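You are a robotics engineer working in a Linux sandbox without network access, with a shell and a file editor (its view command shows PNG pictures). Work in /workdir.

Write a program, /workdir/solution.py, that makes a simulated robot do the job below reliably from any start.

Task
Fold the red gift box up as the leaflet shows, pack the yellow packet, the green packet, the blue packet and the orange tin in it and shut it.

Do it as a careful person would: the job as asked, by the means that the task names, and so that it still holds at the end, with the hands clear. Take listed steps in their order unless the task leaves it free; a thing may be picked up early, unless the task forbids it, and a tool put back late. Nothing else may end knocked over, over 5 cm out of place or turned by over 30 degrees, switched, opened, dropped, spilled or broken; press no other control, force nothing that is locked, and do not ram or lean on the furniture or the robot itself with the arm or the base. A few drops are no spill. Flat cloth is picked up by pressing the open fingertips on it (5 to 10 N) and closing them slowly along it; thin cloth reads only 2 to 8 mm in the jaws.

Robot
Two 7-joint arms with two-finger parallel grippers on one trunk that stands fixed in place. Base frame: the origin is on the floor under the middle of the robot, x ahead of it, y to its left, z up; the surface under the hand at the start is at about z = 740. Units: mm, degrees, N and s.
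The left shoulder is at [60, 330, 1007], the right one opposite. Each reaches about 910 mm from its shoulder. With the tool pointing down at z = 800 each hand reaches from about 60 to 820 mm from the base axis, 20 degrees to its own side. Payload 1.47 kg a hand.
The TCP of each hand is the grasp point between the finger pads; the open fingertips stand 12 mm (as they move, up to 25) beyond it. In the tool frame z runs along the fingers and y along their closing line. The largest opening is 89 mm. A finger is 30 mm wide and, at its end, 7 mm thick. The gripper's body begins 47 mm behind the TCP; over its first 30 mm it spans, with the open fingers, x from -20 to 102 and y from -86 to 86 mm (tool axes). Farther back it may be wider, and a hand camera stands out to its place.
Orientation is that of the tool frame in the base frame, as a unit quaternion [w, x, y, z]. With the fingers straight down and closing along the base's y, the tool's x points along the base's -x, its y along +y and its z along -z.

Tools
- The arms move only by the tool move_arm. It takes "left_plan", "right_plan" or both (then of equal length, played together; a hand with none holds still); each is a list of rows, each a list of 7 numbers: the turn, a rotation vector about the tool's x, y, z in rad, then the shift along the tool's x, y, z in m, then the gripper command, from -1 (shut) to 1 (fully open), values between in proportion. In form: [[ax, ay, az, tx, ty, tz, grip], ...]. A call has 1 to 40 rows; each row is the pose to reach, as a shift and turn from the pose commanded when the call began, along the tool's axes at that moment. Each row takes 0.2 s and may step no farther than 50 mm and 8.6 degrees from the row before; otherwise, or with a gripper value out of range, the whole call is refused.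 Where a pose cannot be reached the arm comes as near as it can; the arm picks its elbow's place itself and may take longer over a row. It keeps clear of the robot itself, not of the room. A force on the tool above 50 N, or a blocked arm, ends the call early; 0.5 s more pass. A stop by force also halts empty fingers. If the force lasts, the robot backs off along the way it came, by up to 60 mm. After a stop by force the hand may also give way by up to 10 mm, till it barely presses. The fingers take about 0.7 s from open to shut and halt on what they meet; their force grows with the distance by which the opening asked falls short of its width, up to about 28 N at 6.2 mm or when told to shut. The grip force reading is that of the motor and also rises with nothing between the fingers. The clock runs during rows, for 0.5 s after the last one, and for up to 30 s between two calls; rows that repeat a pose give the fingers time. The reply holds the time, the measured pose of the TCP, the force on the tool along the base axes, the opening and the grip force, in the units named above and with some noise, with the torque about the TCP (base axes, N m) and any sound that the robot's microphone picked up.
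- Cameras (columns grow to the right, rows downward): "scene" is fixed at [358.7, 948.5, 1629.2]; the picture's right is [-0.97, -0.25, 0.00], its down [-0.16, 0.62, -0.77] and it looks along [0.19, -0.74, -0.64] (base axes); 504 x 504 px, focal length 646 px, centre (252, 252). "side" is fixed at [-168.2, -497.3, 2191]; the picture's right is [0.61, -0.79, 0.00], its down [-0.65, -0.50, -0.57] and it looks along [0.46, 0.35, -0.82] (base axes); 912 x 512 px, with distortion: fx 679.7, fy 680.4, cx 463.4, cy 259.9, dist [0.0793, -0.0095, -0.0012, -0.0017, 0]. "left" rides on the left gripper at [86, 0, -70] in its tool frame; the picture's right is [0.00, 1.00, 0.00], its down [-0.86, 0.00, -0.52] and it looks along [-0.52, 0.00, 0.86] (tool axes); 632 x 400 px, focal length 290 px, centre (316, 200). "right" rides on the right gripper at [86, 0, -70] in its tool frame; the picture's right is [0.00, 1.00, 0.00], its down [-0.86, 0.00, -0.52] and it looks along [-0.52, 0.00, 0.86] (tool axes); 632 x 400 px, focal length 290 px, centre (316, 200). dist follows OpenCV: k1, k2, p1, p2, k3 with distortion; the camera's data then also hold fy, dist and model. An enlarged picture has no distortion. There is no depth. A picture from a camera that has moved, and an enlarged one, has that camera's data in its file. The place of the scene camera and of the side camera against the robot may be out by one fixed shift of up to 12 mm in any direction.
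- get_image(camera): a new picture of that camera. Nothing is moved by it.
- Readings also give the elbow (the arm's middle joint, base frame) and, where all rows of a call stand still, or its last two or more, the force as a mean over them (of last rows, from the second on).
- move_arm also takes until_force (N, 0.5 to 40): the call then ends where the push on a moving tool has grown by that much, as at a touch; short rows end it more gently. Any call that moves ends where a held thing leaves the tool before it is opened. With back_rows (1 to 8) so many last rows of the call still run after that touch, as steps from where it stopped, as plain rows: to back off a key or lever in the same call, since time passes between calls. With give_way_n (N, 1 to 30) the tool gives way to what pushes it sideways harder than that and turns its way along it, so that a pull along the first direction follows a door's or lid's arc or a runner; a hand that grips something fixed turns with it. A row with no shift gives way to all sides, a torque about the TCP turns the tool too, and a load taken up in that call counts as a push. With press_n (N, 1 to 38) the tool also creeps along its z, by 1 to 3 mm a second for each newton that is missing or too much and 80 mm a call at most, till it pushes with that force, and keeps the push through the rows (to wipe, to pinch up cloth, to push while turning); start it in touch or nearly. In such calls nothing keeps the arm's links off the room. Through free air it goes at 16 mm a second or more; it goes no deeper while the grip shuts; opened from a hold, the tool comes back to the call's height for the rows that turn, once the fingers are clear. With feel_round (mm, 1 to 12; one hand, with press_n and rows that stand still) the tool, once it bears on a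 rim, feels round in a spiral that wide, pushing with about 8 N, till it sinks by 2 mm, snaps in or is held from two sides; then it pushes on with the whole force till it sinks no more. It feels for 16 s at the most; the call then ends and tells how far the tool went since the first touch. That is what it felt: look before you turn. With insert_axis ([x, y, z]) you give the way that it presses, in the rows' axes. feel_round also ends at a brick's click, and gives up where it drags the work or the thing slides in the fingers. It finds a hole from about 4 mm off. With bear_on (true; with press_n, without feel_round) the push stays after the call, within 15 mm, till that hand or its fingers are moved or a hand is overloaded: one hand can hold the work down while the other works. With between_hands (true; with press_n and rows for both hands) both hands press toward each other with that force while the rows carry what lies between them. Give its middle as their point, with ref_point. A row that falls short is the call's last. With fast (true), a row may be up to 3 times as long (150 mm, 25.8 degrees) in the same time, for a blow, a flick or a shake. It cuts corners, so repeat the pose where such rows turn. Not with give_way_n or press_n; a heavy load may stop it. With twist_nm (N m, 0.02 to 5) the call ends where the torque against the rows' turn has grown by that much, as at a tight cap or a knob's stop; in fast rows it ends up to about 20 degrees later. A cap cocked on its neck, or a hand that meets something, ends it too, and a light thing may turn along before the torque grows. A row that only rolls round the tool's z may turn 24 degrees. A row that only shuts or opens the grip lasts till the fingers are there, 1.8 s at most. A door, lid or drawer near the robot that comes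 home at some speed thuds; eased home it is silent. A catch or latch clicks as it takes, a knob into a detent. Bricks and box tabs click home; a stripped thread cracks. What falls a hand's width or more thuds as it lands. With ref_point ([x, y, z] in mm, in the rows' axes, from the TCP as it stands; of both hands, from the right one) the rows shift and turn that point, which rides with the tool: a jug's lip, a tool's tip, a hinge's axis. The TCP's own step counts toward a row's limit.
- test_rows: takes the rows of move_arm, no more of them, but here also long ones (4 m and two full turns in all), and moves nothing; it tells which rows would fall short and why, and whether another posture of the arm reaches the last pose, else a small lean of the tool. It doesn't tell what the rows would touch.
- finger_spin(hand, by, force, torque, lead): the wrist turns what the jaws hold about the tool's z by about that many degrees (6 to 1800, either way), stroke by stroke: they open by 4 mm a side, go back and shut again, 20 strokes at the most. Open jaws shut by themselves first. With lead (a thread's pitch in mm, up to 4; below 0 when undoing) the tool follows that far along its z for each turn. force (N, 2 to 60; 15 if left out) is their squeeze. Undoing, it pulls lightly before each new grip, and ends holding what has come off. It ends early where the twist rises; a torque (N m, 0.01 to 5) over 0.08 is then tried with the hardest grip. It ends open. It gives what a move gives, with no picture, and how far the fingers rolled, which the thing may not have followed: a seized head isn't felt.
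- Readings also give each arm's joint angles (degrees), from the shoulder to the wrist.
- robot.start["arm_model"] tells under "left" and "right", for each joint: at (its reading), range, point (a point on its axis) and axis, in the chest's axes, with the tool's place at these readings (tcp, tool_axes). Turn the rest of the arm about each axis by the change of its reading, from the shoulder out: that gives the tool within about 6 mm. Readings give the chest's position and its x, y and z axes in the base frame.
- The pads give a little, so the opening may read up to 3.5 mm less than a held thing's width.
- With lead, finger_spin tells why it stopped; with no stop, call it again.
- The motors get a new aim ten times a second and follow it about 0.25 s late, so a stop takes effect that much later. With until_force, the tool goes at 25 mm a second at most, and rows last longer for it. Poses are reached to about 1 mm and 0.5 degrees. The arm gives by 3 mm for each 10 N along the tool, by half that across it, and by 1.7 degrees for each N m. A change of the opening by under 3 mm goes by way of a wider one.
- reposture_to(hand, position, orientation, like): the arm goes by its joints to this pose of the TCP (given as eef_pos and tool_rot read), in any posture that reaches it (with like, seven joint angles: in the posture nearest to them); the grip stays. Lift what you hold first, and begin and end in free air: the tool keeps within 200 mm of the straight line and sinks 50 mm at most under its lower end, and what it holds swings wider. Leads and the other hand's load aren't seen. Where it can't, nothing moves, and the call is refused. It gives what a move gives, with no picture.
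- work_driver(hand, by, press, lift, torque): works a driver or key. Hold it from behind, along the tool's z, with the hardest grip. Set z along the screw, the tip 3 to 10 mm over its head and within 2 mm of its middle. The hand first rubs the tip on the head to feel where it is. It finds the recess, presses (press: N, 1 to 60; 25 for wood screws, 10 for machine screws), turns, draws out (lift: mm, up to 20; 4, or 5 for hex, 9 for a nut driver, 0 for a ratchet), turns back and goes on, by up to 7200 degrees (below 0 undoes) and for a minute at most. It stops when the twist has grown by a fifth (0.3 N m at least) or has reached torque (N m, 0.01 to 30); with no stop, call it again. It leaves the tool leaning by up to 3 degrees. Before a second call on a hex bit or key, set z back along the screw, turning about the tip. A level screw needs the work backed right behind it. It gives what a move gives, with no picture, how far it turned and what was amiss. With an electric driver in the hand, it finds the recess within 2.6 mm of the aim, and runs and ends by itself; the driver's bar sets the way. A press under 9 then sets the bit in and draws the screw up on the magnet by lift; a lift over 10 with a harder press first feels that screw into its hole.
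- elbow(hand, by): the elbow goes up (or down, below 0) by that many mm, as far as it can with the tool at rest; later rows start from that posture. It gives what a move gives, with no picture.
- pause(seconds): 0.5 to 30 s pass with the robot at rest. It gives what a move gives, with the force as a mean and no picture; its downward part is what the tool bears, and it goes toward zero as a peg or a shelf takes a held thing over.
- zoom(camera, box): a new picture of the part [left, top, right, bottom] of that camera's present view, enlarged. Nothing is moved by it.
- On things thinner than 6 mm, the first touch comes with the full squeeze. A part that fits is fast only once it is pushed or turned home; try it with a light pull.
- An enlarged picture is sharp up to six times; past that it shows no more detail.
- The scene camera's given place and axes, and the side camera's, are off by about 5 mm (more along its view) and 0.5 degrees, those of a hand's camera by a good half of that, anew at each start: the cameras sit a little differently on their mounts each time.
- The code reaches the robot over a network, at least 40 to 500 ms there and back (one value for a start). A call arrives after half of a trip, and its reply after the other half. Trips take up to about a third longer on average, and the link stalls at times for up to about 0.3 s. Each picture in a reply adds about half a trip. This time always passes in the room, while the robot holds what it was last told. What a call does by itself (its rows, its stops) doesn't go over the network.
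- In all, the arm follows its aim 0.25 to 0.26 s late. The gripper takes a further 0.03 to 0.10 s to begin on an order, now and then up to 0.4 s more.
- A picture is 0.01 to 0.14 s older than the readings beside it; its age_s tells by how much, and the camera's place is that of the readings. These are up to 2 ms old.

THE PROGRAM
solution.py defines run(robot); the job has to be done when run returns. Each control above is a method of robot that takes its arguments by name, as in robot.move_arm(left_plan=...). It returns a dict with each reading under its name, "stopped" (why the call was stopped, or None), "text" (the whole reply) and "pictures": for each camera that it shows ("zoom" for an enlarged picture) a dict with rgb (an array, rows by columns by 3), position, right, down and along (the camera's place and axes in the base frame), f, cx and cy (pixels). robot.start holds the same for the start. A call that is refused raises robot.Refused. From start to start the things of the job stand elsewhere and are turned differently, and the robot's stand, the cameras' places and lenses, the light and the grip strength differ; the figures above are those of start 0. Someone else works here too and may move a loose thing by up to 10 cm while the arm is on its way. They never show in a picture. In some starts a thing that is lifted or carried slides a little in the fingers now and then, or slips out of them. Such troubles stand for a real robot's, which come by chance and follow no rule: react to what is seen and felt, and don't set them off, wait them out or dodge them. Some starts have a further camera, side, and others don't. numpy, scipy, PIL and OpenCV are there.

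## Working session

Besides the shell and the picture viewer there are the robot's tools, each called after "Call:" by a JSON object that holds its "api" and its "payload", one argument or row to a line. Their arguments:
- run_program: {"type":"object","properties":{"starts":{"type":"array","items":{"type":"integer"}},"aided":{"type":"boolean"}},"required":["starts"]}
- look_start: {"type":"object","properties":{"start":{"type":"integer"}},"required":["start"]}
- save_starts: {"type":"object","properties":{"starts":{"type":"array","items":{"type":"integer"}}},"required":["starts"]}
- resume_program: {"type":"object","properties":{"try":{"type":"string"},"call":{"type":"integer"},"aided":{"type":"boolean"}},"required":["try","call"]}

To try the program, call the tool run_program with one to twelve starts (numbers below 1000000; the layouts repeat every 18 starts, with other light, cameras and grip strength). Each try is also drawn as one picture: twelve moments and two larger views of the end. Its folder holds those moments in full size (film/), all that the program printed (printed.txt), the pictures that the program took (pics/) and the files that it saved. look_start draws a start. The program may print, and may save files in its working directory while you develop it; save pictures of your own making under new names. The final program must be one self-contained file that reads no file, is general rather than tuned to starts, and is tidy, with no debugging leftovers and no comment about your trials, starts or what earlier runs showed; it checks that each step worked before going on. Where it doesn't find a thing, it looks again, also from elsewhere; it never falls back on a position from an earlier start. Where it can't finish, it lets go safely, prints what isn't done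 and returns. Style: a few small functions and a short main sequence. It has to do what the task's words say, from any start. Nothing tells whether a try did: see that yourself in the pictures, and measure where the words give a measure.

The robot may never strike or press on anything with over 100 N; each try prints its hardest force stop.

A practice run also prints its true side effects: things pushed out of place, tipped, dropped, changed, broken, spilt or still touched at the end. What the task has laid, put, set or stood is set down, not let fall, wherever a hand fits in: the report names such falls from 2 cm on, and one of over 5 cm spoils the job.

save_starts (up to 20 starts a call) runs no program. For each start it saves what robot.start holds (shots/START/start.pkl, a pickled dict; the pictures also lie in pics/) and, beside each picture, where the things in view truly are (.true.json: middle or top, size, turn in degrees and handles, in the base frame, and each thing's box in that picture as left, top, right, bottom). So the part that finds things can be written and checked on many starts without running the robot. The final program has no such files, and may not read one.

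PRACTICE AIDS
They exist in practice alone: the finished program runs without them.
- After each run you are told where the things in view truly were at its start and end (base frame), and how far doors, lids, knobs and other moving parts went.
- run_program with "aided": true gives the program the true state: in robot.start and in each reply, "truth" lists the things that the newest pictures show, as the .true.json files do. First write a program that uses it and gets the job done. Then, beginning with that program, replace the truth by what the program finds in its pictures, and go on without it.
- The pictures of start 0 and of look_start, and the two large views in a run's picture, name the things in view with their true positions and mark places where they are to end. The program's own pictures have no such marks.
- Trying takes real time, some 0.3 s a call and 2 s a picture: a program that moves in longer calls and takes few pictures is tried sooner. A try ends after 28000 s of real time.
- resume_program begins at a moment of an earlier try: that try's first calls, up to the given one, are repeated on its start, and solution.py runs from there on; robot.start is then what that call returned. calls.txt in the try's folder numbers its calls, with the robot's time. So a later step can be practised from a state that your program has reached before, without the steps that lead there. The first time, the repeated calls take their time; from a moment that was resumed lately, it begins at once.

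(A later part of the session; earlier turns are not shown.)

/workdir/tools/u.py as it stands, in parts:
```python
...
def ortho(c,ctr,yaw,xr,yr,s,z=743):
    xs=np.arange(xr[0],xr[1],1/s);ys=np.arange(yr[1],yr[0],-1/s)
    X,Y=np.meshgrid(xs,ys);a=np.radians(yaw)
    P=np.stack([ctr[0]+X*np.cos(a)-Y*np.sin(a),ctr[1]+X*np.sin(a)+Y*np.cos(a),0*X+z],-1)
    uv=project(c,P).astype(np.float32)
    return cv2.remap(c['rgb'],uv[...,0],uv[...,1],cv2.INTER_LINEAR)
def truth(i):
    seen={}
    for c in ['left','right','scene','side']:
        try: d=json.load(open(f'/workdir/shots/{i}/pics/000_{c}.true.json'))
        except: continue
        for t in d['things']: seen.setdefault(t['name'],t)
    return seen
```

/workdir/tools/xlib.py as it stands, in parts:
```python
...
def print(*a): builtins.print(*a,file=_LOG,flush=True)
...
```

Call:
{"api": "run_program", "payload": {
  "starts": [9,10,11,12,13,14,15,16,17]
}}

```text
start 9: the program ran to its end; ended at 23 s after 12 calls; force stops 0; side effects: none; picture: runs/056_start9/film.png
truly, at the start (base frame, mm): red gift box middle [457.0, 96.0, 741.0], turned -97.0 degrees; yellow packet middle [352.0, -134.0, 749.0], turned -133.0 degrees; red gift box inside top [459.0, 96.0, 743.0], turned -97.0 degrees; green packet middle [609.0, -176.0, 749.0], turned 86.0 degrees; blue packet middle [520.0, -131.0, 749.0], turned 2.0 degrees; orange tin middle [696.0, -180.0, 749.0], turned -11.0 degrees; red gift box left side middle [473.0, 221.0, 741.0], turned to 0.0 degrees (shut 90.0, open 0.0); red gift box front wall middle [364.0, 108.0, 741.0], turned to -0.0 degrees (shut 90.0, open 0.0); red gift box left front ear middle [379.0, 233.0, 741.0], turned to -0.0 degrees (shut 90.0, open 0.0);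 red gift box wall top middle [336.0, 111.0, 741.0], turned to -0.0 degrees (shut 90.0, open 0.0); red gift box inner wall middle [309.0, 115.0, 741.0], turned to -0.0 degrees (shut 90.0, open 0.0); red gift box back wall middle [550.0, 84.0, 741.0], turned to -0.0 degrees (shut 90.0, open 0.0); red gift box left back ear middle [565.0, 209.0, 741.0], turned to 0.0 degrees (shut 90.0, open 0.0); herb basket middle [469.0, -275.0, 767.0], turned 90.0 degrees; red gift box right side middle [441.0, -29.0, 741.0], turned to 0.0 degrees (shut 90.0, open 0.0); red gift box right front ear middle [347.0, -17.0, 741.0], turned to -0.0 degrees (shut 90.0, open 0.0)
truly, at the end (base frame, mm): red gift box middle [457.0, 96.0, 741.0], turned -97.0 degrees; yellow packet middle [352.0, -134.0, 749.0], turned -133.0 degrees; red gift box inside top [459.0, 96.0, 743.0], turned -97.0 degrees; green packet middle [609.0, -176.0, 749.0], turned 86.0 degrees; blue packet middle [520.0, -131.0, 749.0], turned 2.0 degrees; orange tin middle [696.0, -180.0, 749.0], turned -11.0 degrees; red gift box right back ear middle [534.0, -41.0, 741.0], turned to 0.0 degrees (shut 90.0, open 0.0); red gift box left side middle [473.0, 221.0, 741.0], turned to 0.0 degrees (shut 90.0, open 0.0); red gift box left back ear middle [565.0, 209.0, 741.0], turned to 0.0 degrees (shut 90.0, open 0.0); red gift box right side middle [441.0, -29.0, 741.0], turned to 0.0 degrees (shut 90.0, open 0.0); riser stem middle [584.0, -285.0, 822.0], turned 90.0 degrees; red gift box right lid wing middle [626.0, -42.0, 741.0], turned to 0.0 degrees (shut 90.0, open 0.0); herb basket middle [469.0, -275.0, 767.0], turned 90.0 degrees; red gift box left front ear middle [379.0, 233.0, 741.0], turned to -0.0 degrees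 (shut 90.0, open 0.0); brown dosing spoon middle [684.0, 333.0, 774.0], turned 0.0 degrees; red gift box left lid wing middle [655.0, 187.0, 741.0], turned to 0.0 degrees (shut 90.0, open 0.0)
truly, parts that move: red gift box left side turns from 90 (shut) to 0 (open) degrees: 0 at the start, 0 to 0 on the way, 0 at the end; red gift box front wall turns from 90 (shut) to 0 (open) degrees: -0 at the start, -0 to -0 on the way, -0 at the end; red gift box left front ear turns from 90 (shut) to 0 (open) degrees: -0 at the start, -0 to -0 on the way, -0 at the end; red gift box wall top turns from 90 (shut) to 0 (open) degrees: -0 at the start, -0 to -0 on the way, -0 at the end; red gift box inner wall turns from 90 (shut) to 0 (open) degrees: -0 at the start, -0 to -0 on the way, -0 at the end; red gift box back wall turns from 90 (shut) to 0 (open) degrees: -0 at the start, -0 to -0 on the way, -0 at the end; red gift box left back ear turns from 90 (shut) to 0 (open) degrees: 0 at the start, 0 to 0 on the way, 0 at the end; red gift box right side turns from 90 (shut) to 0 (open) degrees: 0 at the start, 0 to 0 on the way, 0 at the end

start 10: the program ran to its end; ended at 19 s after 12 calls; force stops 0; side effects: none; picture: runs/056_start10/film.png
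truly, at the start (base frame, mm): red gift box middle [512.0, 142.0, 741.0], turned -69.0 degrees; yellow packet middle [373.0, -112.0, 749.0], turned -93.0 degrees; red gift box inside top [513.0, 142.0, 743.0], turned -69.0 degrees; green packet middle [457.0, -109.0, 749.0], turned -110.0 degrees; blue packet middle [558.0, -121.0, 749.0], turned 125.0 degrees; orange tin middle [770.0, -76.0, 749.0], turned -127.0 degrees; red gift box front wall middle [424.0, 108.0, 741.0], turned to -0.0 degrees (shut 90.0, open 0.0); red gift box wall top middle [398.0, 98.0, 741.0], turned to -0.0 degrees (shut 90.0, open 0.0); herb basket middle [469.0, -225.0, 767.0], turned 90.0 degrees; red gift box inner wall middle [373.0, 88.0, 741.0], turned to -0.0 degrees (shut 90.0, open 0.0); red gift box left front ear middle [378.0, 225.0, 741.0], turned to -0.0 degrees (shut 90.0, open 0.0); spreader disc middle [364.0, -230.0, 748.0], turned 90.0 degrees; red gift box left side middle [467.0, 260.0, 741.0], turned to 0.0 degrees (shut 90.0, open 0.0); red tea plaque middle [334.0, -340.0, 766.0], turned -90.0 degrees; red gift box right front ear middle [468.0, -10.0, 741.0], turned to -0.0 degrees (shut 90.0, open 0.0); riser stem middle [584.0, -235.0, 822.0], turned 90.0 degrees
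truly, at the end (base frame, mm): red gift box middle [512.0, 142.0, 741.0], turned -69.0 degrees; yellow packet middle [373.0, -112.0, 749.0], turned -93.0 degrees; red gift box inside top [513.0, 142.0, 743.0], turned -69.0 degrees; green packet middle [457.0, -109.0, 749.0], turned -110.0 degrees; blue packet middle [558.0, -121.0, 749.0], turned 125.0 degrees; orange tin middle [770.0, -76.0, 749.0], turned -127.0 degrees; riser stem middle [584.0, -235.0, 822.0], turned 90.0 degrees; red gift box left back ear middle [554.0, 293.0, 741.0], turned to 0.0 degrees (shut 90.0, open 0.0); red gift box left side middle [467.0, 260.0, 741.0], turned to 0.0 degrees (shut 90.0, open 0.0); herb basket middle [469.0, -225.0, 767.0], turned 90.0 degrees; red gift box right front ear middle [468.0, -10.0, 741.0], turned to -0.0 degrees (shut 90.0, open 0.0); red gift box back wall middle [599.0, 176.0, 741.0], turned to -0.0 degrees (shut 90.0, open 0.0); red gift box left lid wing middle [643.0, 316.0, 741.0], turned to 0.0 degrees (shut 90.0, open 0.0); red gift box right side middle [557.0, 24.0, 741.0], turned to 0.0 degrees (shut 90.0, open 0.0); red gift box left front ear middle [378.0, 225.0, 741.0], turned to -0.0 degrees (shut 90.0, open 0.0); red gift box lid middle [682.0, 207.0, 741.0], turned to -0.0 degrees (shut 90.0, open 0.0)
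truly, parts that move: red gift box front wall turns from 90 (shut) to 0 (open) degrees: -0 at the start, -0 to -0 on the way, -0 at the end; red gift box wall top turns from 90 (shut) to 0 (open) degrees: -0 at the start, -0 to -0 on the way, -0 at the end; red gift box inner wall turns from 90 (shut) to 0 (open) degrees: -0 at the start, -0 to -0 on the way, -0 at the end; red gift box left front ear turns from 90 (shut) to 0 (open) degrees: -0 at the start, -0 to -0 on the way, -0 at the end; red gift box left side turns from 90 (shut) to 0 (open) degrees: 0 at the start, 0 to 0 on the way, 0 at the end; red gift box right front ear turns from 90 (shut) to 0 (open) degrees: -0 at the start, -0 to -0 on the way, -0 at the end; red gift box left back ear turns from 90 (shut) to 0 (open) degrees: 0 at the start, 0 to 0 on the way, 0 at the end; red gift box left lid wing turns from 90 (shut) to 0 (open) degrees: 0 at the start, 0 to 0 on the way, 0 at the end

start 11: the program ran to its end; ended at 21 s after 12 calls; force stops 0; side effects: none; picture: runs/056_start11/film.png
truly, at the start (base frame, mm): red gift box middle [473.0, 168.0, 741.0], turned -91.0 degrees; yellow packet middle [389.0, -37.0, 749.0], turned -171.0 degrees; red gift box inside top [474.0, 168.0, 743.0], turned -91.0 degrees; green packet middle [493.0, -89.0, 749.0], turned 149.0 degrees; blue packet middle [750.0, -68.0, 749.0], turned -174.0 degrees; orange tin middle [603.0, -146.0, 749.0], turned -67.0 degrees; riser stem middle [584.0, -235.0, 822.0], turned 90.0 degrees; herb basket middle [469.0, -225.0, 767.0], turned 90.0 degrees; red gift box front wall middle [379.0, 169.0, 741.0], turned to -0.0 degrees (shut 90.0, open 0.0); red gift box wall top middle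 [351.0, 170.0, 741.0], turned to -0.0 degrees (shut 90.0, open 0.0); spreader disc middle [364.0, -230.0, 748.0], turned 90.0 degrees; red gift box inner wall middle [324.0, 170.0, 741.0], turned to -0.0 degrees (shut 90.0, open 0.0); red gift box left front ear middle [380.0, 295.0, 741.0], turned to -0.0 degrees (shut 90.0, open 0.0); red gift box left side middle [475.0, 294.0, 741.0], turned to 0.0 degrees (shut 90.0, open 0.0); red gift box back wall middle [566.0, 166.0, 741.0], turned to -0.0 degrees (shut 90.0, open 0.0); red gift box right front ear middle [376.0, 43.0, 741.0], turned to -0.0 degrees (shut 90.0, open 0.0)
truly, at the end (base frame, mm): red gift box middle [473.0, 168.0, 741.0], turned -91.0 degrees; yellow packet middle [389.0, -37.0, 749.0], turned -171.0 degrees; red gift box inside top [474.0, 168.0, 743.0], turned -91.0 degrees; green packet middle [493.0, -89.0, 749.0], turned 149.0 degrees; blue packet middle [750.0, -68.0, 749.0], turned -174.0 degrees; orange tin middle [603.0, -146.0, 749.0], turned -67.0 degrees; riser stem middle [584.0, -235.0, 822.0], turned 90.0 degrees; red gift box left side middle [475.0, 294.0, 741.0], turned to 0.0 degrees (shut 90.0, open 0.0); red gift box left back ear middle [568.0, 292.0, 741.0], turned to 0.0 degrees (shut 90.0, open 0.0); herb basket middle [469.0, -225.0, 767.0], turned 90.0 degrees; red gift box back wall middle [566.0, 166.0, 741.0], turned to -0.0 degrees (shut 90.0, open 0.0); red gift box left lid wing middle [660.0, 280.0, 741.0], turned to 0.0 degrees (shut 90.0, open 0.0); red gift box left front ear middle [380.0, 295.0, 741.0], turned to -0.0 degrees (shut 90.0, open 0.0); red gift box right back ear middle [564.0, 40.0, 741.0], turned to 0.0 degrees (shut 90.0, open 0.0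); red gift box right side middle [471.0, 41.0, 741.0], turned to 0.0 degrees (shut 90.0, open 0.0); red gift box lid middle [655.0, 165.0, 741.0], turned to -0.0 degrees (shut 90.0, open 0.0)
truly, parts that move: red gift box front wall turns from 90 (shut) to 0 (open) degrees: -0 at the start, -0 to -0 on the way, -0 at the end; red gift box wall top turns from 90 (shut) to 0 (open) degrees: -0 at the start, -0 to -0 on the way, -0 at the end; red gift box inner wall turns from 90 (shut) to 0 (open) degrees: -0 at the start, -0 to -0 on the way, -0 at the end; red gift box left front ear turns from 90 (shut) to 0 (open) degrees: -0 at the start, -0 to -0 on the way, -0 at the end; red gift box left side turns from 90 (shut) to 0 (open) degrees: 0 at the start, 0 to 0 on the way, 0 at the end; red gift box back wall turns from 90 (shut) to 0 (open) degrees: -0 at the start, -0 to -0 on the way, -0 at the end; red gift box right front ear turns from 90 (shut) to 0 (open) degrees: -0 at the start, -0 to -0 on the way, -0 at the end; red gift box right back ear turns from 90 (shut) to 0 (open) degrees: 0 at the start, 0 to 0 on the way, 0 at the end

start 12: the program ran to its end; ended at 23 s after 12 calls; force stops 0; side effects: none; picture: runs/056_start12/film.png
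truly, at the start (base frame, mm): red gift box middle [552.0, 278.0, 741.0], turned -93.0 degrees; yellow packet middle [378.0, 16.0, 749.0], turned -47.0 degrees; red gift box inside top [554.0, 278.0, 743.0], turned -93.0 degrees; green packet middle [478.0, -47.0, 749.0], turned -175.0 degrees; blue packet middle [538.0, 67.0, 749.0], turned -162.0 degrees; orange tin middle [618.0, -42.0, 749.0], turned 82.0 degrees; herb basket middle [519.0, -125.0, 767.0], turned 90.0 degrees; spreader disc middle [414.0, -130.0, 748.0], turned 90.0 degrees; riser stem middle [634.0, -135.0, 822.0], turned 90.0 degrees; red tea plaque middle [384.0, -240.0, 766.0], turned -90.0 degrees; red gift box inner wall middle [403.0, 287.0, 741.0], turned to -0.0 degrees (shut 90.0, open 0.0); red gift box wall top middle [431.0, 285.0, 741.0], turned to -0.0 degrees (shut 90.0, open 0.0); red gift box right front ear middle [450.0, 158.0, 741.0], turned to -0.0 degrees (shut 90.0, open 0.0); red gift box front wall middle [459.0, 283.0, 741.0], turned to -0.0 degrees (shut 90.0, open 0.0); red gift box right side middle [545.0, 152.0, 741.0], turned to 0.0 degrees (shut 90.0, open 0.0); brass gourd urn middle [536.0, -331.0, 814.0], turned -90.0 degrees
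truly, at the end (base frame, mm): red gift box middle [552.0, 278.0, 741.0], turned -93.0 degrees; yellow packet middle [378.0, 16.0, 749.0], turned -47.0 degrees; red gift box inside top [554.0, 278.0, 743.0], turned -93.0 degrees; green packet middle [478.0, -47.0, 749.0], turned -175.0 degrees; blue packet middle [538.0, 67.0, 749.0], turned -162.0 degrees; orange tin middle [618.0, -42.0, 749.0], turned 82.0 degrees; herb basket middle [519.0, -125.0, 767.0], turned 90.0 degrees; riser stem middle [634.0, -135.0, 822.0], turned 90.0 degrees; red gift box front wall middle [459.0, 283.0, 741.0], turned to -0.0 degrees (shut 90.0, open 0.0); red gift box wall top middle [431.0, 285.0, 741.0], turned to -0.0 degrees (shut 90.0, open 0.0); spreader disc middle [414.0, -130.0, 748.0], turned 90.0 degrees; red gift box right side middle [545.0, 152.0, 741.0], turned to 0.0 degrees (shut 90.0, open 0.0); red gift box inner wall middle [403.0, 287.0, 741.0], turned to -0.0 degrees (shut 90.0, open 0.0); red gift box back wall middle [646.0, 273.0, 741.0], turned to -0.0 degrees (shut 90.0, open 0.0); red gift box right front ear middle [450.0, 158.0, 741.0], turned to -0.0 degrees (shut 90.0, open 0.0); red gift box left side middle [559.0, 404.0, 741.0], turned to 0.0 degrees (shut 90.0, open 0.0)
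truly, parts that move: red gift box inner wall turns from 90 (shut) to 0 (open) degrees: -0 at the start, -0 to -0 on the way, -0 at the end; red gift box wall top turns from 90 (shut) to 0 (open) degrees: -0 at the start, -0 to -0 on the way, -0 at the end; red gift box right front ear turns from 90 (shut) to 0 (open) degrees: -0 at the start, -0 to -0 on the way, -0 at the end; red gift box front wall turns from 90 (shut) to 0 (open) degrees: -0 at the start, -0 to -0 on the way, -0 at the end; red gift box right side turns from 90 (shut) to 0 (open) degrees: 0 at the start, 0 to 0 on the way, 0 at the end; red gift box left front ear turns from 90 (shut) to 0 (open) degrees: -0 at the start, -0 to -0 on the way, -0 at the end; red gift box back wall turns from 90 (shut) to 0 (open) degrees: -0 at the start, -0 to -0 on the way, -0 at the end; red gift box right back ear turns from 90 (shut) to 0 (open) degrees: 0 at the start, 0 to 0 on the way, 0 at the end

start 13: the program ran to its end; ended at 23 s after 12 calls; force stops 0; side effects: none; picture: runs/056_start13/film.png
truly, at the start (base frame, mm): red gift box middle [504.0, 23.0, 741.0], turned -87.0 degrees; yellow packet middle [275.0, -39.0, 749.0], turned 57.0 degrees; red gift box inside top [505.0, 23.0, 743.0], turned -87.0 degrees; green packet middle [358.0, -213.0, 749.0], turned -103.0 degrees; blue packet middle [491.0, -222.0, 749.0], turned -48.0 degrees; orange tin middle [655.0, -215.0, 749.0], turned -65.0 degrees; red gift box front wall middle [410.0, 19.0, 741.0], turned to -0.0 degrees (shut 90.0, open 0.0); red gift box left side middle [498.0, 149.0, 741.0], turned to 0.0 degrees (shut 90.0, open 0.0); red gift box left front ear middle [403.0, 145.0, 741.0],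 turned to -0.0 degrees (shut 90.0, open 0.0); red gift box wall top middle [382.0, 18.0, 741.0], turned to -0.0 degrees (shut 90.0, open 0.0); red gift box inner wall middle [355.0, 17.0, 741.0], turned to -0.0 degrees (shut 90.0, open 0.0); red gift box back wall middle [597.0, 27.0, 741.0], turned to -0.0 degrees (shut 90.0, open 0.0); herb basket middle [419.0, -325.0, 767.0], turned 90.0 degrees; red gift box left back ear middle [591.0, 153.0, 741.0], turned to 0.0 degrees (shut 90.0, open 0.0); riser stem middle [534.0, -335.0, 822.0], turned 90.0 degrees; red gift box right side middle [509.0, -103.0, 741.0], turned to 0.0 degrees (shut 90.0, open 0.0)
truly, at the end (base frame, mm): red gift box middle [504.0, 23.0, 741.0], turned -87.0 degrees; yellow packet middle [275.0, -39.0, 749.0], turned 57.0 degrees; red gift box inside top [505.0, 23.0, 743.0], turned -87.0 degrees; green packet middle [358.0, -213.0, 749.0], turned -103.0 degrees; blue packet middle [491.0, -222.0, 749.0], turned -48.0 degrees; orange tin middle [655.0, -215.0, 749.0], turned -65.0 degrees; red gift box right side middle [509.0, -103.0, 741.0], turned to 0.0 degrees (shut 90.0, open 0.0); brown dosing spoon middle [634.0, 283.0, 774.0], turned 0.0 degrees; red gift box right back ear middle [602.0, -99.0, 741.0], turned to 0.0 degrees (shut 90.0, open 0.0); red dosing spoon middle [634.0, 338.0, 774.0], turned 0.0 degrees; red gift box right front ear middle [414.0, -107.0, 741.0], turned to -0.0 degrees (shut 90.0, open 0.0); red gift box left side middle [498.0, 149.0, 741.0], turned to 0.0 degrees (shut 90.0, open 0.0); red gift box left back ear middle [591.0, 153.0, 741.0], turned to 0.0 degrees (shut 90.0, open 0.0); white dosing spoon middle [634.0, 393.0, 774.0], turned 0.0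 degrees; red gift box back wall middle [597.0, 27.0, 741.0], turned to -0.0 degrees (shut 90.0, open 0.0); red gift box front wall middle [410.0, 19.0, 741.0], turned to -0.0 degrees (shut 90.0, open 0.0)
truly, parts that move: red gift box front wall turns from 90 (shut) to 0 (open) degrees: -0 at the start, -0 to -0 on the way, -0 at the end; red gift box left side turns from 90 (shut) to 0 (open) degrees: 0 at the start, 0 to 0 on the way, 0 at the end; red gift box left front ear turns from 90 (shut) to 0 (open) degrees: -0 at the start, -0 to -0 on the way, -0 at the end; red gift box wall top turns from 90 (shut) to 0 (open) degrees: -0 at the start, -0 to -0 on the way, -0 at the end; red gift box inner wall turns from 90 (shut) to 0 (open) degrees: -0 at the start, -0 to -0 on the way, -0 at the end; red gift box back wall turns from 90 (shut) to 0 (open) degrees: -0 at the start, -0 to -0 on the way, -0 at the end; red gift box left back ear turns from 90 (shut) to 0 (open) degrees: 0 at the start, 0 to 0 on the way, 0 at the end; red gift box right side turns from 90 (shut) to 0 (open) degrees: 0 at the start, 0 to 0 on the way, 0 at the end

start 14: the program ran to its end; ended at 20 s after 12 calls; force stops 0; side effects: none; picture: runs/056_start14/film.png
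truly, at the start (base frame, mm): red gift box middle [549.0, 96.0, 741.0], turned 52.0 degrees; yellow packet middle [672.0, -139.0, 749.0], turned 165.0 degrees; red gift box inside top [548.0, 97.0, 743.0], turned 52.0 degrees; green packet middle [343.0, -189.0, 749.0], turned 71.0 degrees; blue packet middle [662.0, -255.0, 749.0], turned 103.0 degrees; orange tin middle [450.0, -116.0, 749.0], turned 90.0 degrees; red gift box back wall middle [475.0, 154.0, 741.0], turned to -0.0 degrees (shut 90.0, open 0.0); red gift box lid middle [406.0, 209.0, 741.0], turned to -0.0 degrees (shut 90.0, open 0.0); red gift box left back ear middle [398.0, 55.0, 741.0], turned to 0.0 degrees (shut 90.0, open 0.0); red gift box left lid wing middle [332.0, 120.0, 741.0], turned to 0.0 degrees (shut 90.0, open 0.0); red gift box lid flap middle [340.0, 261.0, 741.0], turned to 0.0 degrees (shut 90.0, open 0.0); red gift box right lid wing middle [475.0, 301.0, 741.0], turned to 0.0 degrees (shut 90.0, open 0.0); red gift box right back ear middle [554.0, 252.0, 741.0], turned to 0.0 degrees (shut 90.0, open 0.0); red gift box left side middle [471.0, -3.0, 741.0], turned to 0.0 degrees (shut 90.0, open 0.0); herb basket middle [469.0, -325.0, 767.0], turned 90.0 degrees; spreader disc middle [364.0, -330.0, 748.0], turned 90.0 degrees
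truly, at the end (base frame, mm): red gift box middle [549.0, 96.0, 741.0], turned 52.0 degrees; yellow packet middle [672.0, -139.0, 749.0], turned 165.0 degrees; red gift box inside top [548.0, 97.0, 743.0], turned 52.0 degrees; green packet middle [343.0, -189.0, 749.0], turned 71.0 degrees; blue packet middle [662.0, -255.0, 749.0], turned 103.0 degrees; orange tin middle [450.0, -116.0, 749.0], turned 90.0 degrees; red gift box right back ear middle [554.0, 252.0, 741.0], turned to 0.0 degrees (shut 90.0, open 0.0); red gift box left front ear middle [545.0, -62.0, 741.0], turned to -0.0 degrees (shut 90.0, open 0.0); red gift box right lid wing middle [475.0, 301.0, 741.0], turned to 0.0 degrees (shut 90.0, open 0.0); red gift box left side middle [471.0, -3.0, 741.0], turned to 0.0 degrees (shut 90.0, open 0.0); red gift box back wall middle [475.0, 154.0, 741.0], turned to -0.0 degrees (shut 90.0, open 0.0); red gift box lid middle [406.0, 209.0, 741.0], turned to -0.0 degrees (shut 90.0, open 0.0); red gift box right side middle [627.0, 195.0, 741.0], turned to 0.0 degrees (shut 90.0, open 0.0); brown dosing spoon middle [684.0, 283.0, 774.0], turned 0.0 degrees; red dosing spoon middle [684.0, 338.0, 774.0], turned 0.0 degrees; red gift box front wall middle [622.0, 38.0, 741.0], turned to -0.0 degrees (shut 90.0, open 0.0)
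truly, parts that move: red gift box back wall turns from 90 (shut) to 0 (open) degrees: -0 at the start, -0 to -0 on the way, -0 at the end; red gift box lid turns from 90 (shut) to 0 (open) degrees: -0 at the start, -0 to -0 on the way, -0 at the end; red gift box left back ear turns from 90 (shut) to 0 (open) degrees: 0 at the start, 0 to 0 on the way, 0 at the end; red gift box left lid wing turns from 90 (shut) to 0 (open) degrees: 0 at the start, 0 to 0 on the way, 0 at the end; red gift box lid flap turns from 90 (shut) to 0 (open) degrees: 0 at the start, 0 to 0 on the way, 0 at the end; red gift box right lid wing turns from 90 (shut) to 0 (open) degrees: 0 at the start, 0 to 0 on the way, 0 at the end; red gift box right back ear turns from 90 (shut) to 0 (open) degrees: 0 at the start, 0 to 0 on the way, 0 at the end; red gift box left side turns from 90 (shut) to 0 (open) degrees: 0 at the start, 0 to 0 on the way, 0 at the end

start 15: the program ran to its end; ended at 17 s after 12 calls; force stops 0; side effects: none; picture: runs/056_start15/film.png
truly, at the start (base frame, mm): red gift box middle [374.0, 152.0, 741.0], turned 9.0 degrees; yellow packet middle [258.0, -106.0, 749.0], turned 111.0 degrees; red gift box inside top [374.0, 154.0, 743.0], turned 9.0 degrees; green packet middle [453.0, -87.0, 749.0], turned 20.0 degrees; blue packet middle [640.0, -69.0, 749.0], turned -168.0 degrees; orange tin middle [365.0, -129.0, 749.0], turned -161.0 degrees; red gift box right side middle [499.0, 173.0, 741.0], turned to 0.0 degrees (shut 90.0, open 0.0); red gift box back wall middle [359.0, 245.0, 741.0], turned to -0.0 degrees (shut 90.0, open 0.0); red gift box right back ear middle [483.0, 265.0, 741.0], turned to 0.0 degrees (shut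 90.0, open 0.0); red gift box front wall middle [389.0, 60.0, 741.0], turned to -0.0 degrees (shut 90.0, open 0.0); red gift box right front ear middle [514.0, 79.0, 741.0], turned to -0.0 degrees (shut 90.0, open 0.0); red gift box wall top middle [394.0, 32.0, 741.0], turned to -0.0 degrees (shut 90.0, open 0.0); red gift box inner wall middle [398.0, 5.0, 741.0], turned to -0.0 degrees (shut 90.0, open 0.0); red gift box left side middle [250.0, 132.0, 741.0], turned to 0.0 degrees (shut 90.0, open 0.0); red gift box lid middle [345.0, 332.0, 741.0], turned to -0.0 degrees (shut 90.0, open 0.0); red gift box right lid wing middle [458.0, 354.0, 741.0], turned to 0.0 degrees (shut 90.0, open 0.0)
truly, at the end (base frame, mm): red gift box middle [374.0, 152.0, 741.0], turned 9.0 degrees; yellow packet middle [258.0, -106.0, 749.0], turned 111.0 degrees; red gift box inside top [374.0, 154.0, 743.0], turned 9.0 degrees; green packet middle [453.0, -87.0, 749.0], turned 20.0 degrees; blue packet middle [640.0, -69.0, 749.0], turned -168.0 degrees; orange tin middle [365.0, -129.0, 749.0], turned -161.0 degrees; red gift box right back ear middle [483.0, 265.0, 741.0], turned to 0.0 degrees (shut 90.0, open 0.0); brown dosing spoon middle [634.0, 333.0, 774.0], turned 0.0 degrees; red gift box right side middle [499.0, 173.0, 741.0], turned to 0.0 degrees (shut 90.0, open 0.0); riser stem middle [534.0, -285.0, 822.0], turned 90.0 degrees; red gift box right lid wing middle [458.0, 354.0, 741.0], turned to 0.0 degrees (shut 90.0, open 0.0); red dosing spoon middle [634.0, 388.0, 774.0], turned 0.0 degrees; red gift box back wall middle [359.0, 245.0, 741.0], turned to -0.0 degrees (shut 90.0, open 0.0); red gift box inner wall middle [398.0, 5.0, 741.0], turned to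 -0.0 degrees (shut 90.0, open 0.0); herb basket middle [419.0, -275.0, 767.0], turned 90.0 degrees; red gift box right front ear middle [514.0, 79.0, 741.0], turned to -0.0 degrees (shut 90.0, open 0.0)
truly, parts that move: red gift box right side turns from 90 (shut) to 0 (open) degrees: 0 at the start, 0 to 0 on the way, 0 at the end; red gift box back wall turns from 90 (shut) to 0 (open) degrees: -0 at the start, -0 to -0 on the way, -0 at the end; red gift box right back ear turns from 90 (shut) to 0 (open) degrees: 0 at the start, 0 to 0 on the way, 0 at the end; red gift box front wall turns from 90 (shut) to 0 (open) degrees: -0 at the start, -0 to -0 on the way, -0 at the end; red gift box right front ear turns from 90 (shut) to 0 (open) degrees: -0 at the start, -0 to -0 on the way, -0 at the end; red gift box wall top turns from 90 (shut) to 0 (open) degrees: -0 at the start, -0 to -0 on the way, -0 at the end; red gift box inner wall turns from 90 (shut) to 0 (open) degrees: -0 at the start, -0 to -0 on the way, -0 at the end; red gift box left side turns from 90 (shut) to 0 (open) degrees: 0 at the start, 0 to 0 on the way, 0 at the end

start 16: the program ran to its end; ended at 19 s after 12 calls; force stops 0; side effects: none; picture: runs/056_start16/film.png
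truly, at the start (base frame, mm): red gift box middle [533.0, 165.0, 741.0], turned -111.0 degrees; yellow packet middle [359.0, -57.0, 749.0], turned 11.0 degrees; red gift box inside top [535.0, 164.0, 743.0], turned -111.0 degrees; green packet middle [448.0, -94.0, 749.0], turned -107.0 degrees; blue packet middle [461.0, -11.0, 749.0], turned -4.0 degrees; orange tin middle [531.0, -103.0, 749.0], turned 101.0 degrees; red gift box front wall middle [446.0, 198.0, 741.0], turned to -0.0 degrees (shut 90.0, open 0.0); red gift box left front ear middle [490.0, 316.0, 741.0], turned to -0.0 degrees (shut 90.0, open 0.0); red gift box wall top middle [420.0, 208.0, 741.0], turned to -0.0 degrees (shut 90.0, open 0.0); red gift box inner wall middle [394.0, 218.0, 741.0], turned to -0.0 degrees (shut 90.0, open 0.0); red gift box left side middle [579.0, 282.0, 741.0], turned to 0.0 degrees (shut 90.0, open 0.0); herb basket middle [469.0, -175.0, 767.0], turned 90.0 degrees; spreader disc middle [364.0, -180.0, 748.0], turned 90.0 degrees; riser stem middle [584.0, -185.0, 822.0], turned 90.0 degrees; red tea plaque middle [334.0, -290.0, 766.0], turned -90.0 degrees; red gift box right front ear middle [399.0, 81.0, 741.0], turned to -0.0 degrees (shut 90.0, open 0.0)
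truly, at the end (base frame, mm): red gift box middle [533.0, 165.0, 741.0], turned -111.0 degrees; yellow packet middle [359.0, -57.0, 749.0], turned 11.0 degrees; red gift box inside top [535.0, 164.0, 743.0], turned -111.0 degrees; green packet middle [448.0, -94.0, 749.0], turned -107.0 degrees; blue packet middle [461.0, -11.0, 749.0], turned -4.0 degrees; orange tin middle [531.0, -103.0, 749.0], turned 101.0 degrees; riser stem middle [584.0, -185.0, 822.0], turned 90.0 degrees; herb basket middle [469.0, -175.0, 767.0], turned 90.0 degrees; red gift box left front ear middle [490.0, 316.0, 741.0], turned to -0.0 degrees (shut 90.0, open 0.0); red gift box left side middle [579.0, 282.0, 741.0], turned to 0.0 degrees (shut 90.0, open 0.0); red gift box front wall middle [446.0, 198.0, 741.0], turned to -0.0 degrees (shut 90.0, open 0.0); red gift box wall top middle [420.0, 208.0, 741.0], turned to -0.0 degrees (shut 90.0, open 0.0); red gift box right back ear middle [575.0, 14.0, 741.0], turned to 0.0 degrees (shut 90.0, open 0.0); red gift box inner wall middle [394.0, 218.0, 741.0], turned to -0.0 degrees (shut 90.0, open 0.0); red gift box left back ear middle [665.0, 249.0, 741.0], turned to 0.0 degrees (shut 90.0, open 0.0); red gift box right side middle [488.0, 47.0, 741.0], turned to 0.0 degrees (shut 90.0, open 0.0)
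truly, parts that move: red gift box front wall turns from 90 (shut) to 0 (open) degrees: -0 at the start, -0 to -0 on the way, -0 at the end; red gift box left front ear turns from 90 (shut) to 0 (open) degrees: -0 at the start, -0 to -0 on the way, -0 at the end; red gift box wall top turns from 90 (shut) to 0 (open) degrees: -0 at the start, -0 to -0 on the way, -0 at the end; red gift box inner wall turns from 90 (shut) to 0 (open) degrees: -0 at the start, -0 to -0 on the way, -0 at the end; red gift box left side turns from 90 (shut) to 0 (open) degrees: 0 at the start, 0 to 0 on the way, 0 at the end; red gift box right front ear turns from 90 (shut) to 0 (open) degrees: -0 at the start, -0 to -0 on the way, -0 at the end; red gift box right side turns from 90 (shut) to 0 (open) degrees: 0 at the start, 0 to 0 on the way, 0 at the end; red gift box left back ear turns from 90 (shut) to 0 (open) degrees: 0 at the start, 0 to 0 on the way, 0 at the end

start 17: the program ran to its end; ended at 18 s after 12 calls; force stops 0; side effects: none; picture: runs/056_start17/film.png
truly, at the start (base frame, mm): red gift box middle [489.0, 142.0, 741.0], turned 28.0 degrees; yellow packet middle [603.0, -162.0, 749.0], turned -1.0 degrees; red gift box inside top [489.0, 143.0, 743.0], turned 28.0 degrees; green packet middle [494.0, -134.0, 749.0], turned -122.0 degrees; blue packet middle [739.0, -23.0, 749.0], turned 71.0 degrees; orange tin middle [700.0, -130.0, 749.0], turned 161.0 degrees; herb basket middle [519.0, -275.0, 767.0], turned 90.0 degrees; spreader disc middle [414.0, -280.0, 748.0], turned 90.0 degrees; red gift box back wall middle [445.0, 224.0, 741.0], turned to -0.0 degrees (shut 90.0, open 0.0); red gift box left front ear middle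 [423.0, -1.0, 741.0], turned to -0.0 degrees (shut 90.0, open 0.0); red gift box lid middle [403.0, 302.0, 741.0], turned to -0.0 degrees (shut 90.0, open 0.0); red gift box left back ear middle [334.0, 164.0, 741.0], turned to 0.0 degrees (shut 90.0, open 0.0); red gift box left lid wing middle [300.0, 250.0, 741.0], turned to 0.0 degrees (shut 90.0, open 0.0); riser stem middle [634.0, -285.0, 822.0], turned 90.0 degrees; red gift box left side middle [378.0, 82.0, 741.0], turned to 0.0 degrees (shut 90.0, open 0.0); red tea plaque middle [384.0, -390.0, 766.0], turned -90.0 degrees
truly, at the end (base frame, mm): red gift box middle [489.0, 142.0, 741.0], turned 28.0 degrees; yellow packet middle [603.0, -162.0, 749.0], turned -1.0 degrees; red gift box inside top [489.0, 143.0, 743.0], turned 28.0 degrees; green packet middle [494.0, -134.0, 749.0], turned -122.0 degrees; blue packet middle [739.0, -23.0, 749.0], turned 71.0 degrees; orange tin middle [700.0, -130.0, 749.0], turned 161.0 degrees; red gift box right back ear middle [556.0, 284.0, 741.0], turned to 0.0 degrees (shut 90.0, open 0.0); red gift box back wall middle [445.0, 224.0, 741.0], turned to -0.0 degrees (shut 90.0, open 0.0); red gift box right lid wing middle [503.0, 360.0, 741.0], turned to 0.0 degrees (shut 90.0, open 0.0); red gift box right side middle [601.0, 202.0, 741.0], turned to 0.0 degrees (shut 90.0, open 0.0); red gift box lid middle [403.0, 302.0, 741.0], turned to -0.0 degrees (shut 90.0, open 0.0); red gift box inner wall middle [560.0, 11.0, 741.0], turned to -0.0 degrees (shut 90.0, open 0.0); herb basket middle [519.0, -275.0, 767.0], turned 90.0 degrees; red gift box left front ear middle [423.0, -1.0, 741.0], turned to -0.0 degrees (shut 90.0, open 0.0); red gift box wall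 top middle [547.0, 35.0, 741.0], turned to -0.0 degrees (shut 90.0, open 0.0); riser stem middle [634.0, -285.0, 822.0], turned 90.0 degrees
truly, parts that move: red gift box back wall turns from 90 (shut) to 0 (open) degrees: -0 at the start, -0 to -0 on the way, -0 at the end; red gift box left front ear turns from 90 (shut) to 0 (open) degrees: -0 at the start, -0 to -0 on the way, -0 at the end; red gift box lid turns from 90 (shut) to 0 (open) degrees: -0 at the start, -0 to -0 on the way, -0 at the end; red gift box left back ear turns from 90 (shut) to 0 (open) degrees: 0 at the start, 0 to 0 on the way, 0 at the end; red gift box left lid wing turns from 90 (shut) to 0 (open) degrees: 0 at the start, 0 to 0 on the way, 0 at the end; red gift box left side turns from 90 (shut) to 0 (open) degrees: 0 at the start, 0 to 0 on the way, 0 at the end; red gift box inner wall turns from 90 (shut) to 0 (open) degrees: -0 at the start, -0 to -0 on the way, -0 at the end; red gift box lid flap turns from 90 (shut) to 0 (open) degrees: 0 at the start, 0 to 0 on the way, 0 at the end
```

```bash
cd /workdir; cat > tools/sv.py <<'E'
import pickle,numpy as np,cv2,json
from PIL import Image
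def views(k): return pickle.load(open(f'/workdir/runs/{"055" if k<9 else "056"}_start{k}/views.pkl','rb'))
def grid(ims,cols,w=None,path='/workdir/pics/m.png'):
    if w: ims=[cv2.resize(i,(w,int(i.shape[0]*w/i.shape[1])),interpolation=cv2.INTER_AREA) for i in ims]
    ims=[np.dstack([i]*3) if i.ndim==2 else i for i in ims]
    while len(ims)%cols: ims.append(ims[0]*0)
    Image.fromarray(np.vstack([np.hstack(ims[i:i+cols]) for i in range(0,len(ims),cols)]).astype(np.uint8)).save(path)
E
python -c "
import sys;sys.path.insert(0,'tools')
from sv import *
grid([views(k)[5][1]['rgb'] for k in range(18)],3,500)
"; cat shots/3/pics/000_scene.true.json | head -c 700
```

```text
{"time_s": 0.0, "things": [{"name": "red gift box", "centre": [555.0, 78.0, 741.0], "size": [203.0, 138.0, 3.0], "yaw": -87.0, "tilt": 0, "foot_top_z": [740.0, 743.0], "box": [260, 252, 377, 339]}, {"name": "yellow packet", "centre": [477.0, -179.0, 749.0], "size": [70.0, 44.0, 18.0], "yaw": 141.0, "tilt": 0, "foot_top_z": [740.0, 758.0], "box": [202, 208, 239, 237]}, {"name": "red gift box inside", "top": [556.0, 79.0, 743.0], "size": [176.0, 101.0], "yaw": -87.0}, {"name": "green packet", "centre": [658.0, -131.0, 749.0], "size": [70.0, 44.0, 18.0], "yaw": -136.0, "tilt": 0, "foot_top_z": [740.0, 758.0], "box": [187, 277, 218, 316]}, {"name": "blue packet", "centre": [372.0, -101.0, 749.0]
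```

View /workdir/pics/m.png

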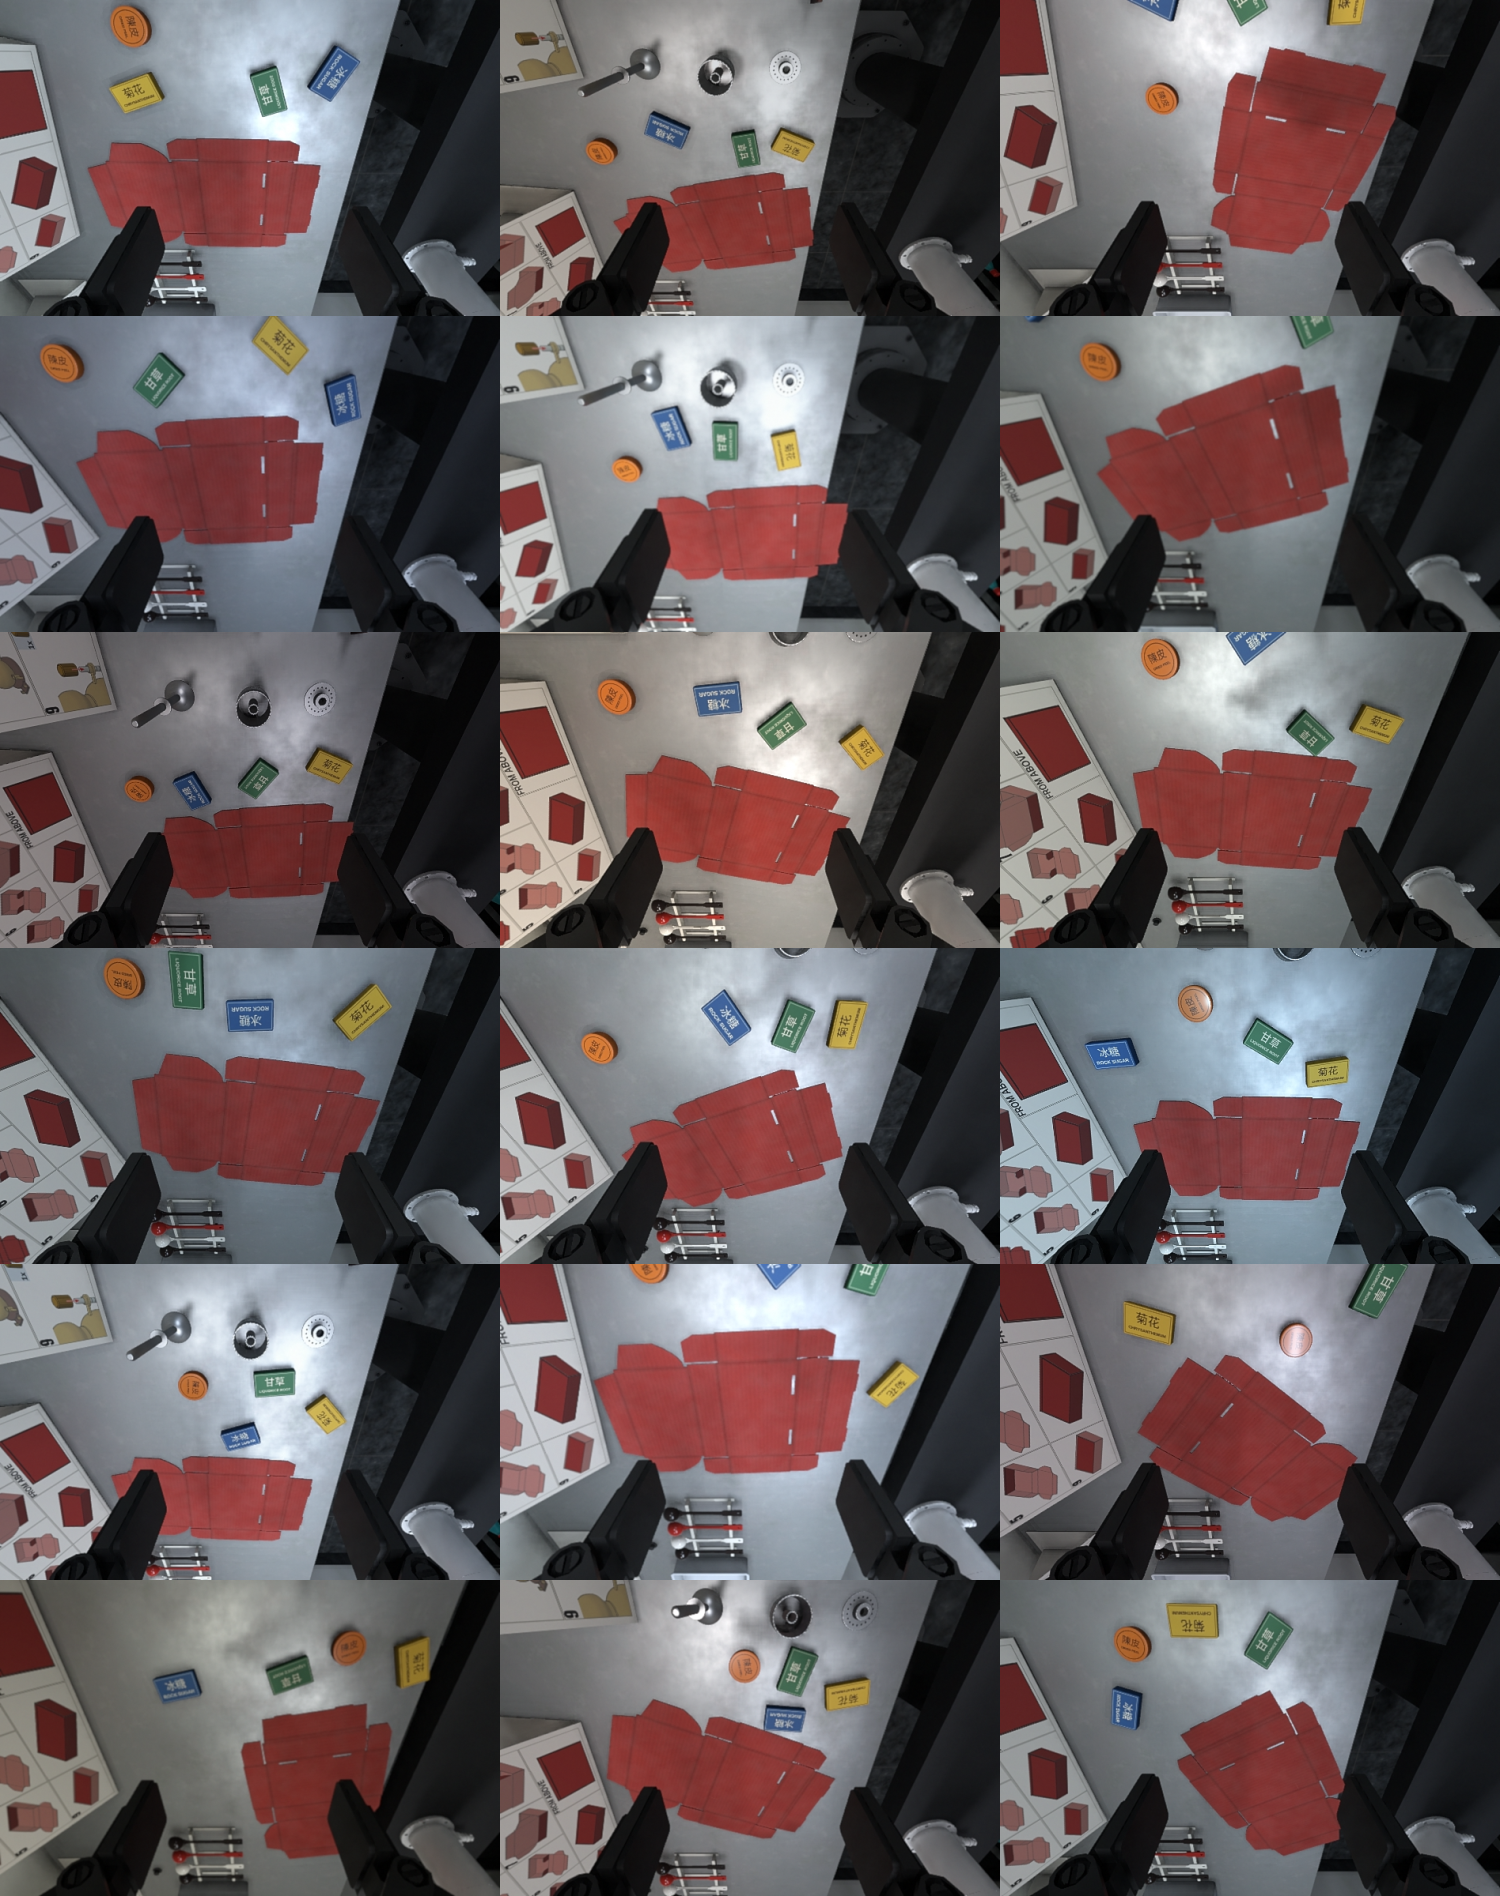

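```bash
cd /workdir && cat > /tmp/c.py <<'E'
import sys;sys.path.insert(0,'tools')
from sv import *
from u import *
np.set_printoptions(suppress=True,precision=0,linewidth=200)
def bal(rgb):
    rgb=rgb.astype(np.float32); mx,mn=rgb.max(2),rgb.min(2)
    g=np.median(rgb[(mn>.62*mx)&(mn>60)&(mx<245)],0); return rgb*(g.mean()/g),g
for k in range(18):
    T=truth(k); row=[]
    for n,half,z in (('red gift box',(90,55),743),('yellow packet',(30,18),758),('green packet',(30,18),758),('blue packet',(30,18),758),('orange tin',(15,15),758)):
        if n not in T: row.append('   --   '); continue
        t=T[n]; H=[]
        for s,p in views(k):
            im,g=bal(p['rgb']); hsv=cv2.cvtColor(im/255,cv2.COLOR_RGB2HSV)
            o=ortho({**p,'rgb':hsv},t['centre'],t['yaw'],(-half[0],half[0]),(-half[1],half[1]),1,z).reshape(-1,3)
            o=o[o[:,2]>.2]
            if len(o)>.9*4*half[0]*half[1]:
                h=(o[:,0]+60)%360-60; H.append([np.median(h),100*np.median(o[:,1]),100*np.median(o[:,2])])
        H=np.array(H); row.append(f"h{H[:,0].min():.0f}..{H[:,0].max():.0f} s{H[:,1].min():.0f}..{H[:,1].max():.0f} v{H[:,2].min():.0f}..{H[:,2].max():.0f}" if len(H) else '-')
    print(k,g,round(p['f']),' | '.join(row))
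E
python /tmp/c.py
```

```text
0 [138. 149. 159.] 290 h2..3 s62..64 v47..58 | h43..44 s68..72 v63..77 | h132..139 s30..34 v32..48 | h214..217 s46..51 v44..51 | h23..24 s76..78 v59..75
1 [135. 134. 132.] 290 h2..3 s61..64 v52..62 | h43..45 s63..69 v65..76 | h128..136 s28..32 v36..45 | h216..217 s39..47 v47..55 | h25..26 s76..79 v69..79
2 [132. 132. 135.] 290 h2..3 s62..66 v35..56 | h44..44 s66..69 v43..70 | h133..135 s30..34 v28..43 | h214..216 s46..49 v32..49 | h20..25 s30..82 v46..95
3 [112. 121. 136.] 290 h2..3 s62..64 v44..54 | h42..43 s64..67 v68..74 | h134..138 s31..36 v38..44 | h214..216 s44..50 v40..53 | h24..24 s77..77 v65..72
4 [163. 168. 173.] 290 h2..3 s60..64 v49..70 | h44..46 s60..68 v59..88 | h131..138 s25..32 v38..58 | h214..216 s35..49 v48..71 | h26..27 s73..74 v87..91
5 [116. 121. 124.] 290 h3..4 s62..64 v51..57 | h43..44 s66..69 v70..70 | h129..133 s26..28 v42..50 | h215..215 s43..57 v49..51 | h24..25 s77..78 v70..73
6 [107. 105. 109.] 290 h2..3 s61..65 v41..48 | h43..45 s63..70 v55..62 | h133..140 s32..37 v30..38 | h215..216 s43..53 v35..42 | h24..25 s76..78 v58..61
7 [160. 154. 147.] 290 h3..4 s62..64 v52..63 | h43..44 s64..69 v59..77 | h130..134 s26..32 v38..47 | h215..217 s41..52 v46..55 | h24..25 s74..78 v73..77
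8 [135. 136. 134.] 290 h2..3 s61..64 v54..59 | h42..46 s65..70 v59..65 | h129..141 s29..37 v38..46 | h215..216 s46..47 v49..54 | h23..26 s68..82 v69..78
9 [104. 112. 120.] 290 h2..3 s61..64 v46..54 | h42..44 s53..68 v60..68 | h133..140 s28..39 v37..43 | h214..216 s36..56 v46..54 | h24..25 s67..79 v65..73
10 [140. 146. 152.] 290 h2..3 s62..63 v54..65 | h43..44 s60..68 v76..87 | h134..138 s31..33 v43..50 | h214..216 s46..53 v53..60 | h25..25 s76..76 v82..84
11 [131. 148. 161.] 290 h2..3 s61..63 v52..64 | h44..45 s62..67 v73..81 | h137..143 s33..39 v38..49 | h214..214 s52..58 v52..55 | h21..26 s49..81 v66..77
12 [151. 159. 167.] 290 h2..3 s61..63 v61..66 | h43..44 s62..67 v79..83 | h135..140 s26..33 v42..52 | h214..216 s37..48 v53..58 | h20..25 s53..81 v68..79
13 [146. 154. 165.] 290 h2..3 s60..64 v45..72 | h43..44 s61..67 v60..90 | h137..142 s28..31 v39..60 | h214..217 s42..46 v48..74 | h24..25 s74..78 v54..89
14 [121. 119. 126.] 290 h2..3 s61..64 v48..51 | h43..46 s67..70 v60..74 | h133..142 s27..39 v35..44 | h214..216 s44..52 v40..42 | h14..25 s12..82 v62..87
15 [109. 109. 104.] 290 h2..3 s62..64 v45..54 | h42..43 s66..72 v51..63 | h130..137 s26..39 v29..40 | h215..217 s36..57 v39..49 | h21..26 s64..87 v47..65
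16 [124. 126. 129.] 290 h3..3 s62..64 v51..59 | h43..45 s63..70 v62..80 | h129..137 s28..33 v36..47 | h215..217 s38..44 v46..56 | h20..25 s55..81 v61..76
17 [117. 122. 126.] 290 h2..3 s62..64 v47..58 | h43..45 s65..71 v62..77 | h134..140 s29..38 v34..42 | h215..216 s39..48 v50..53 | h24..25 s75..80 v64..71
```

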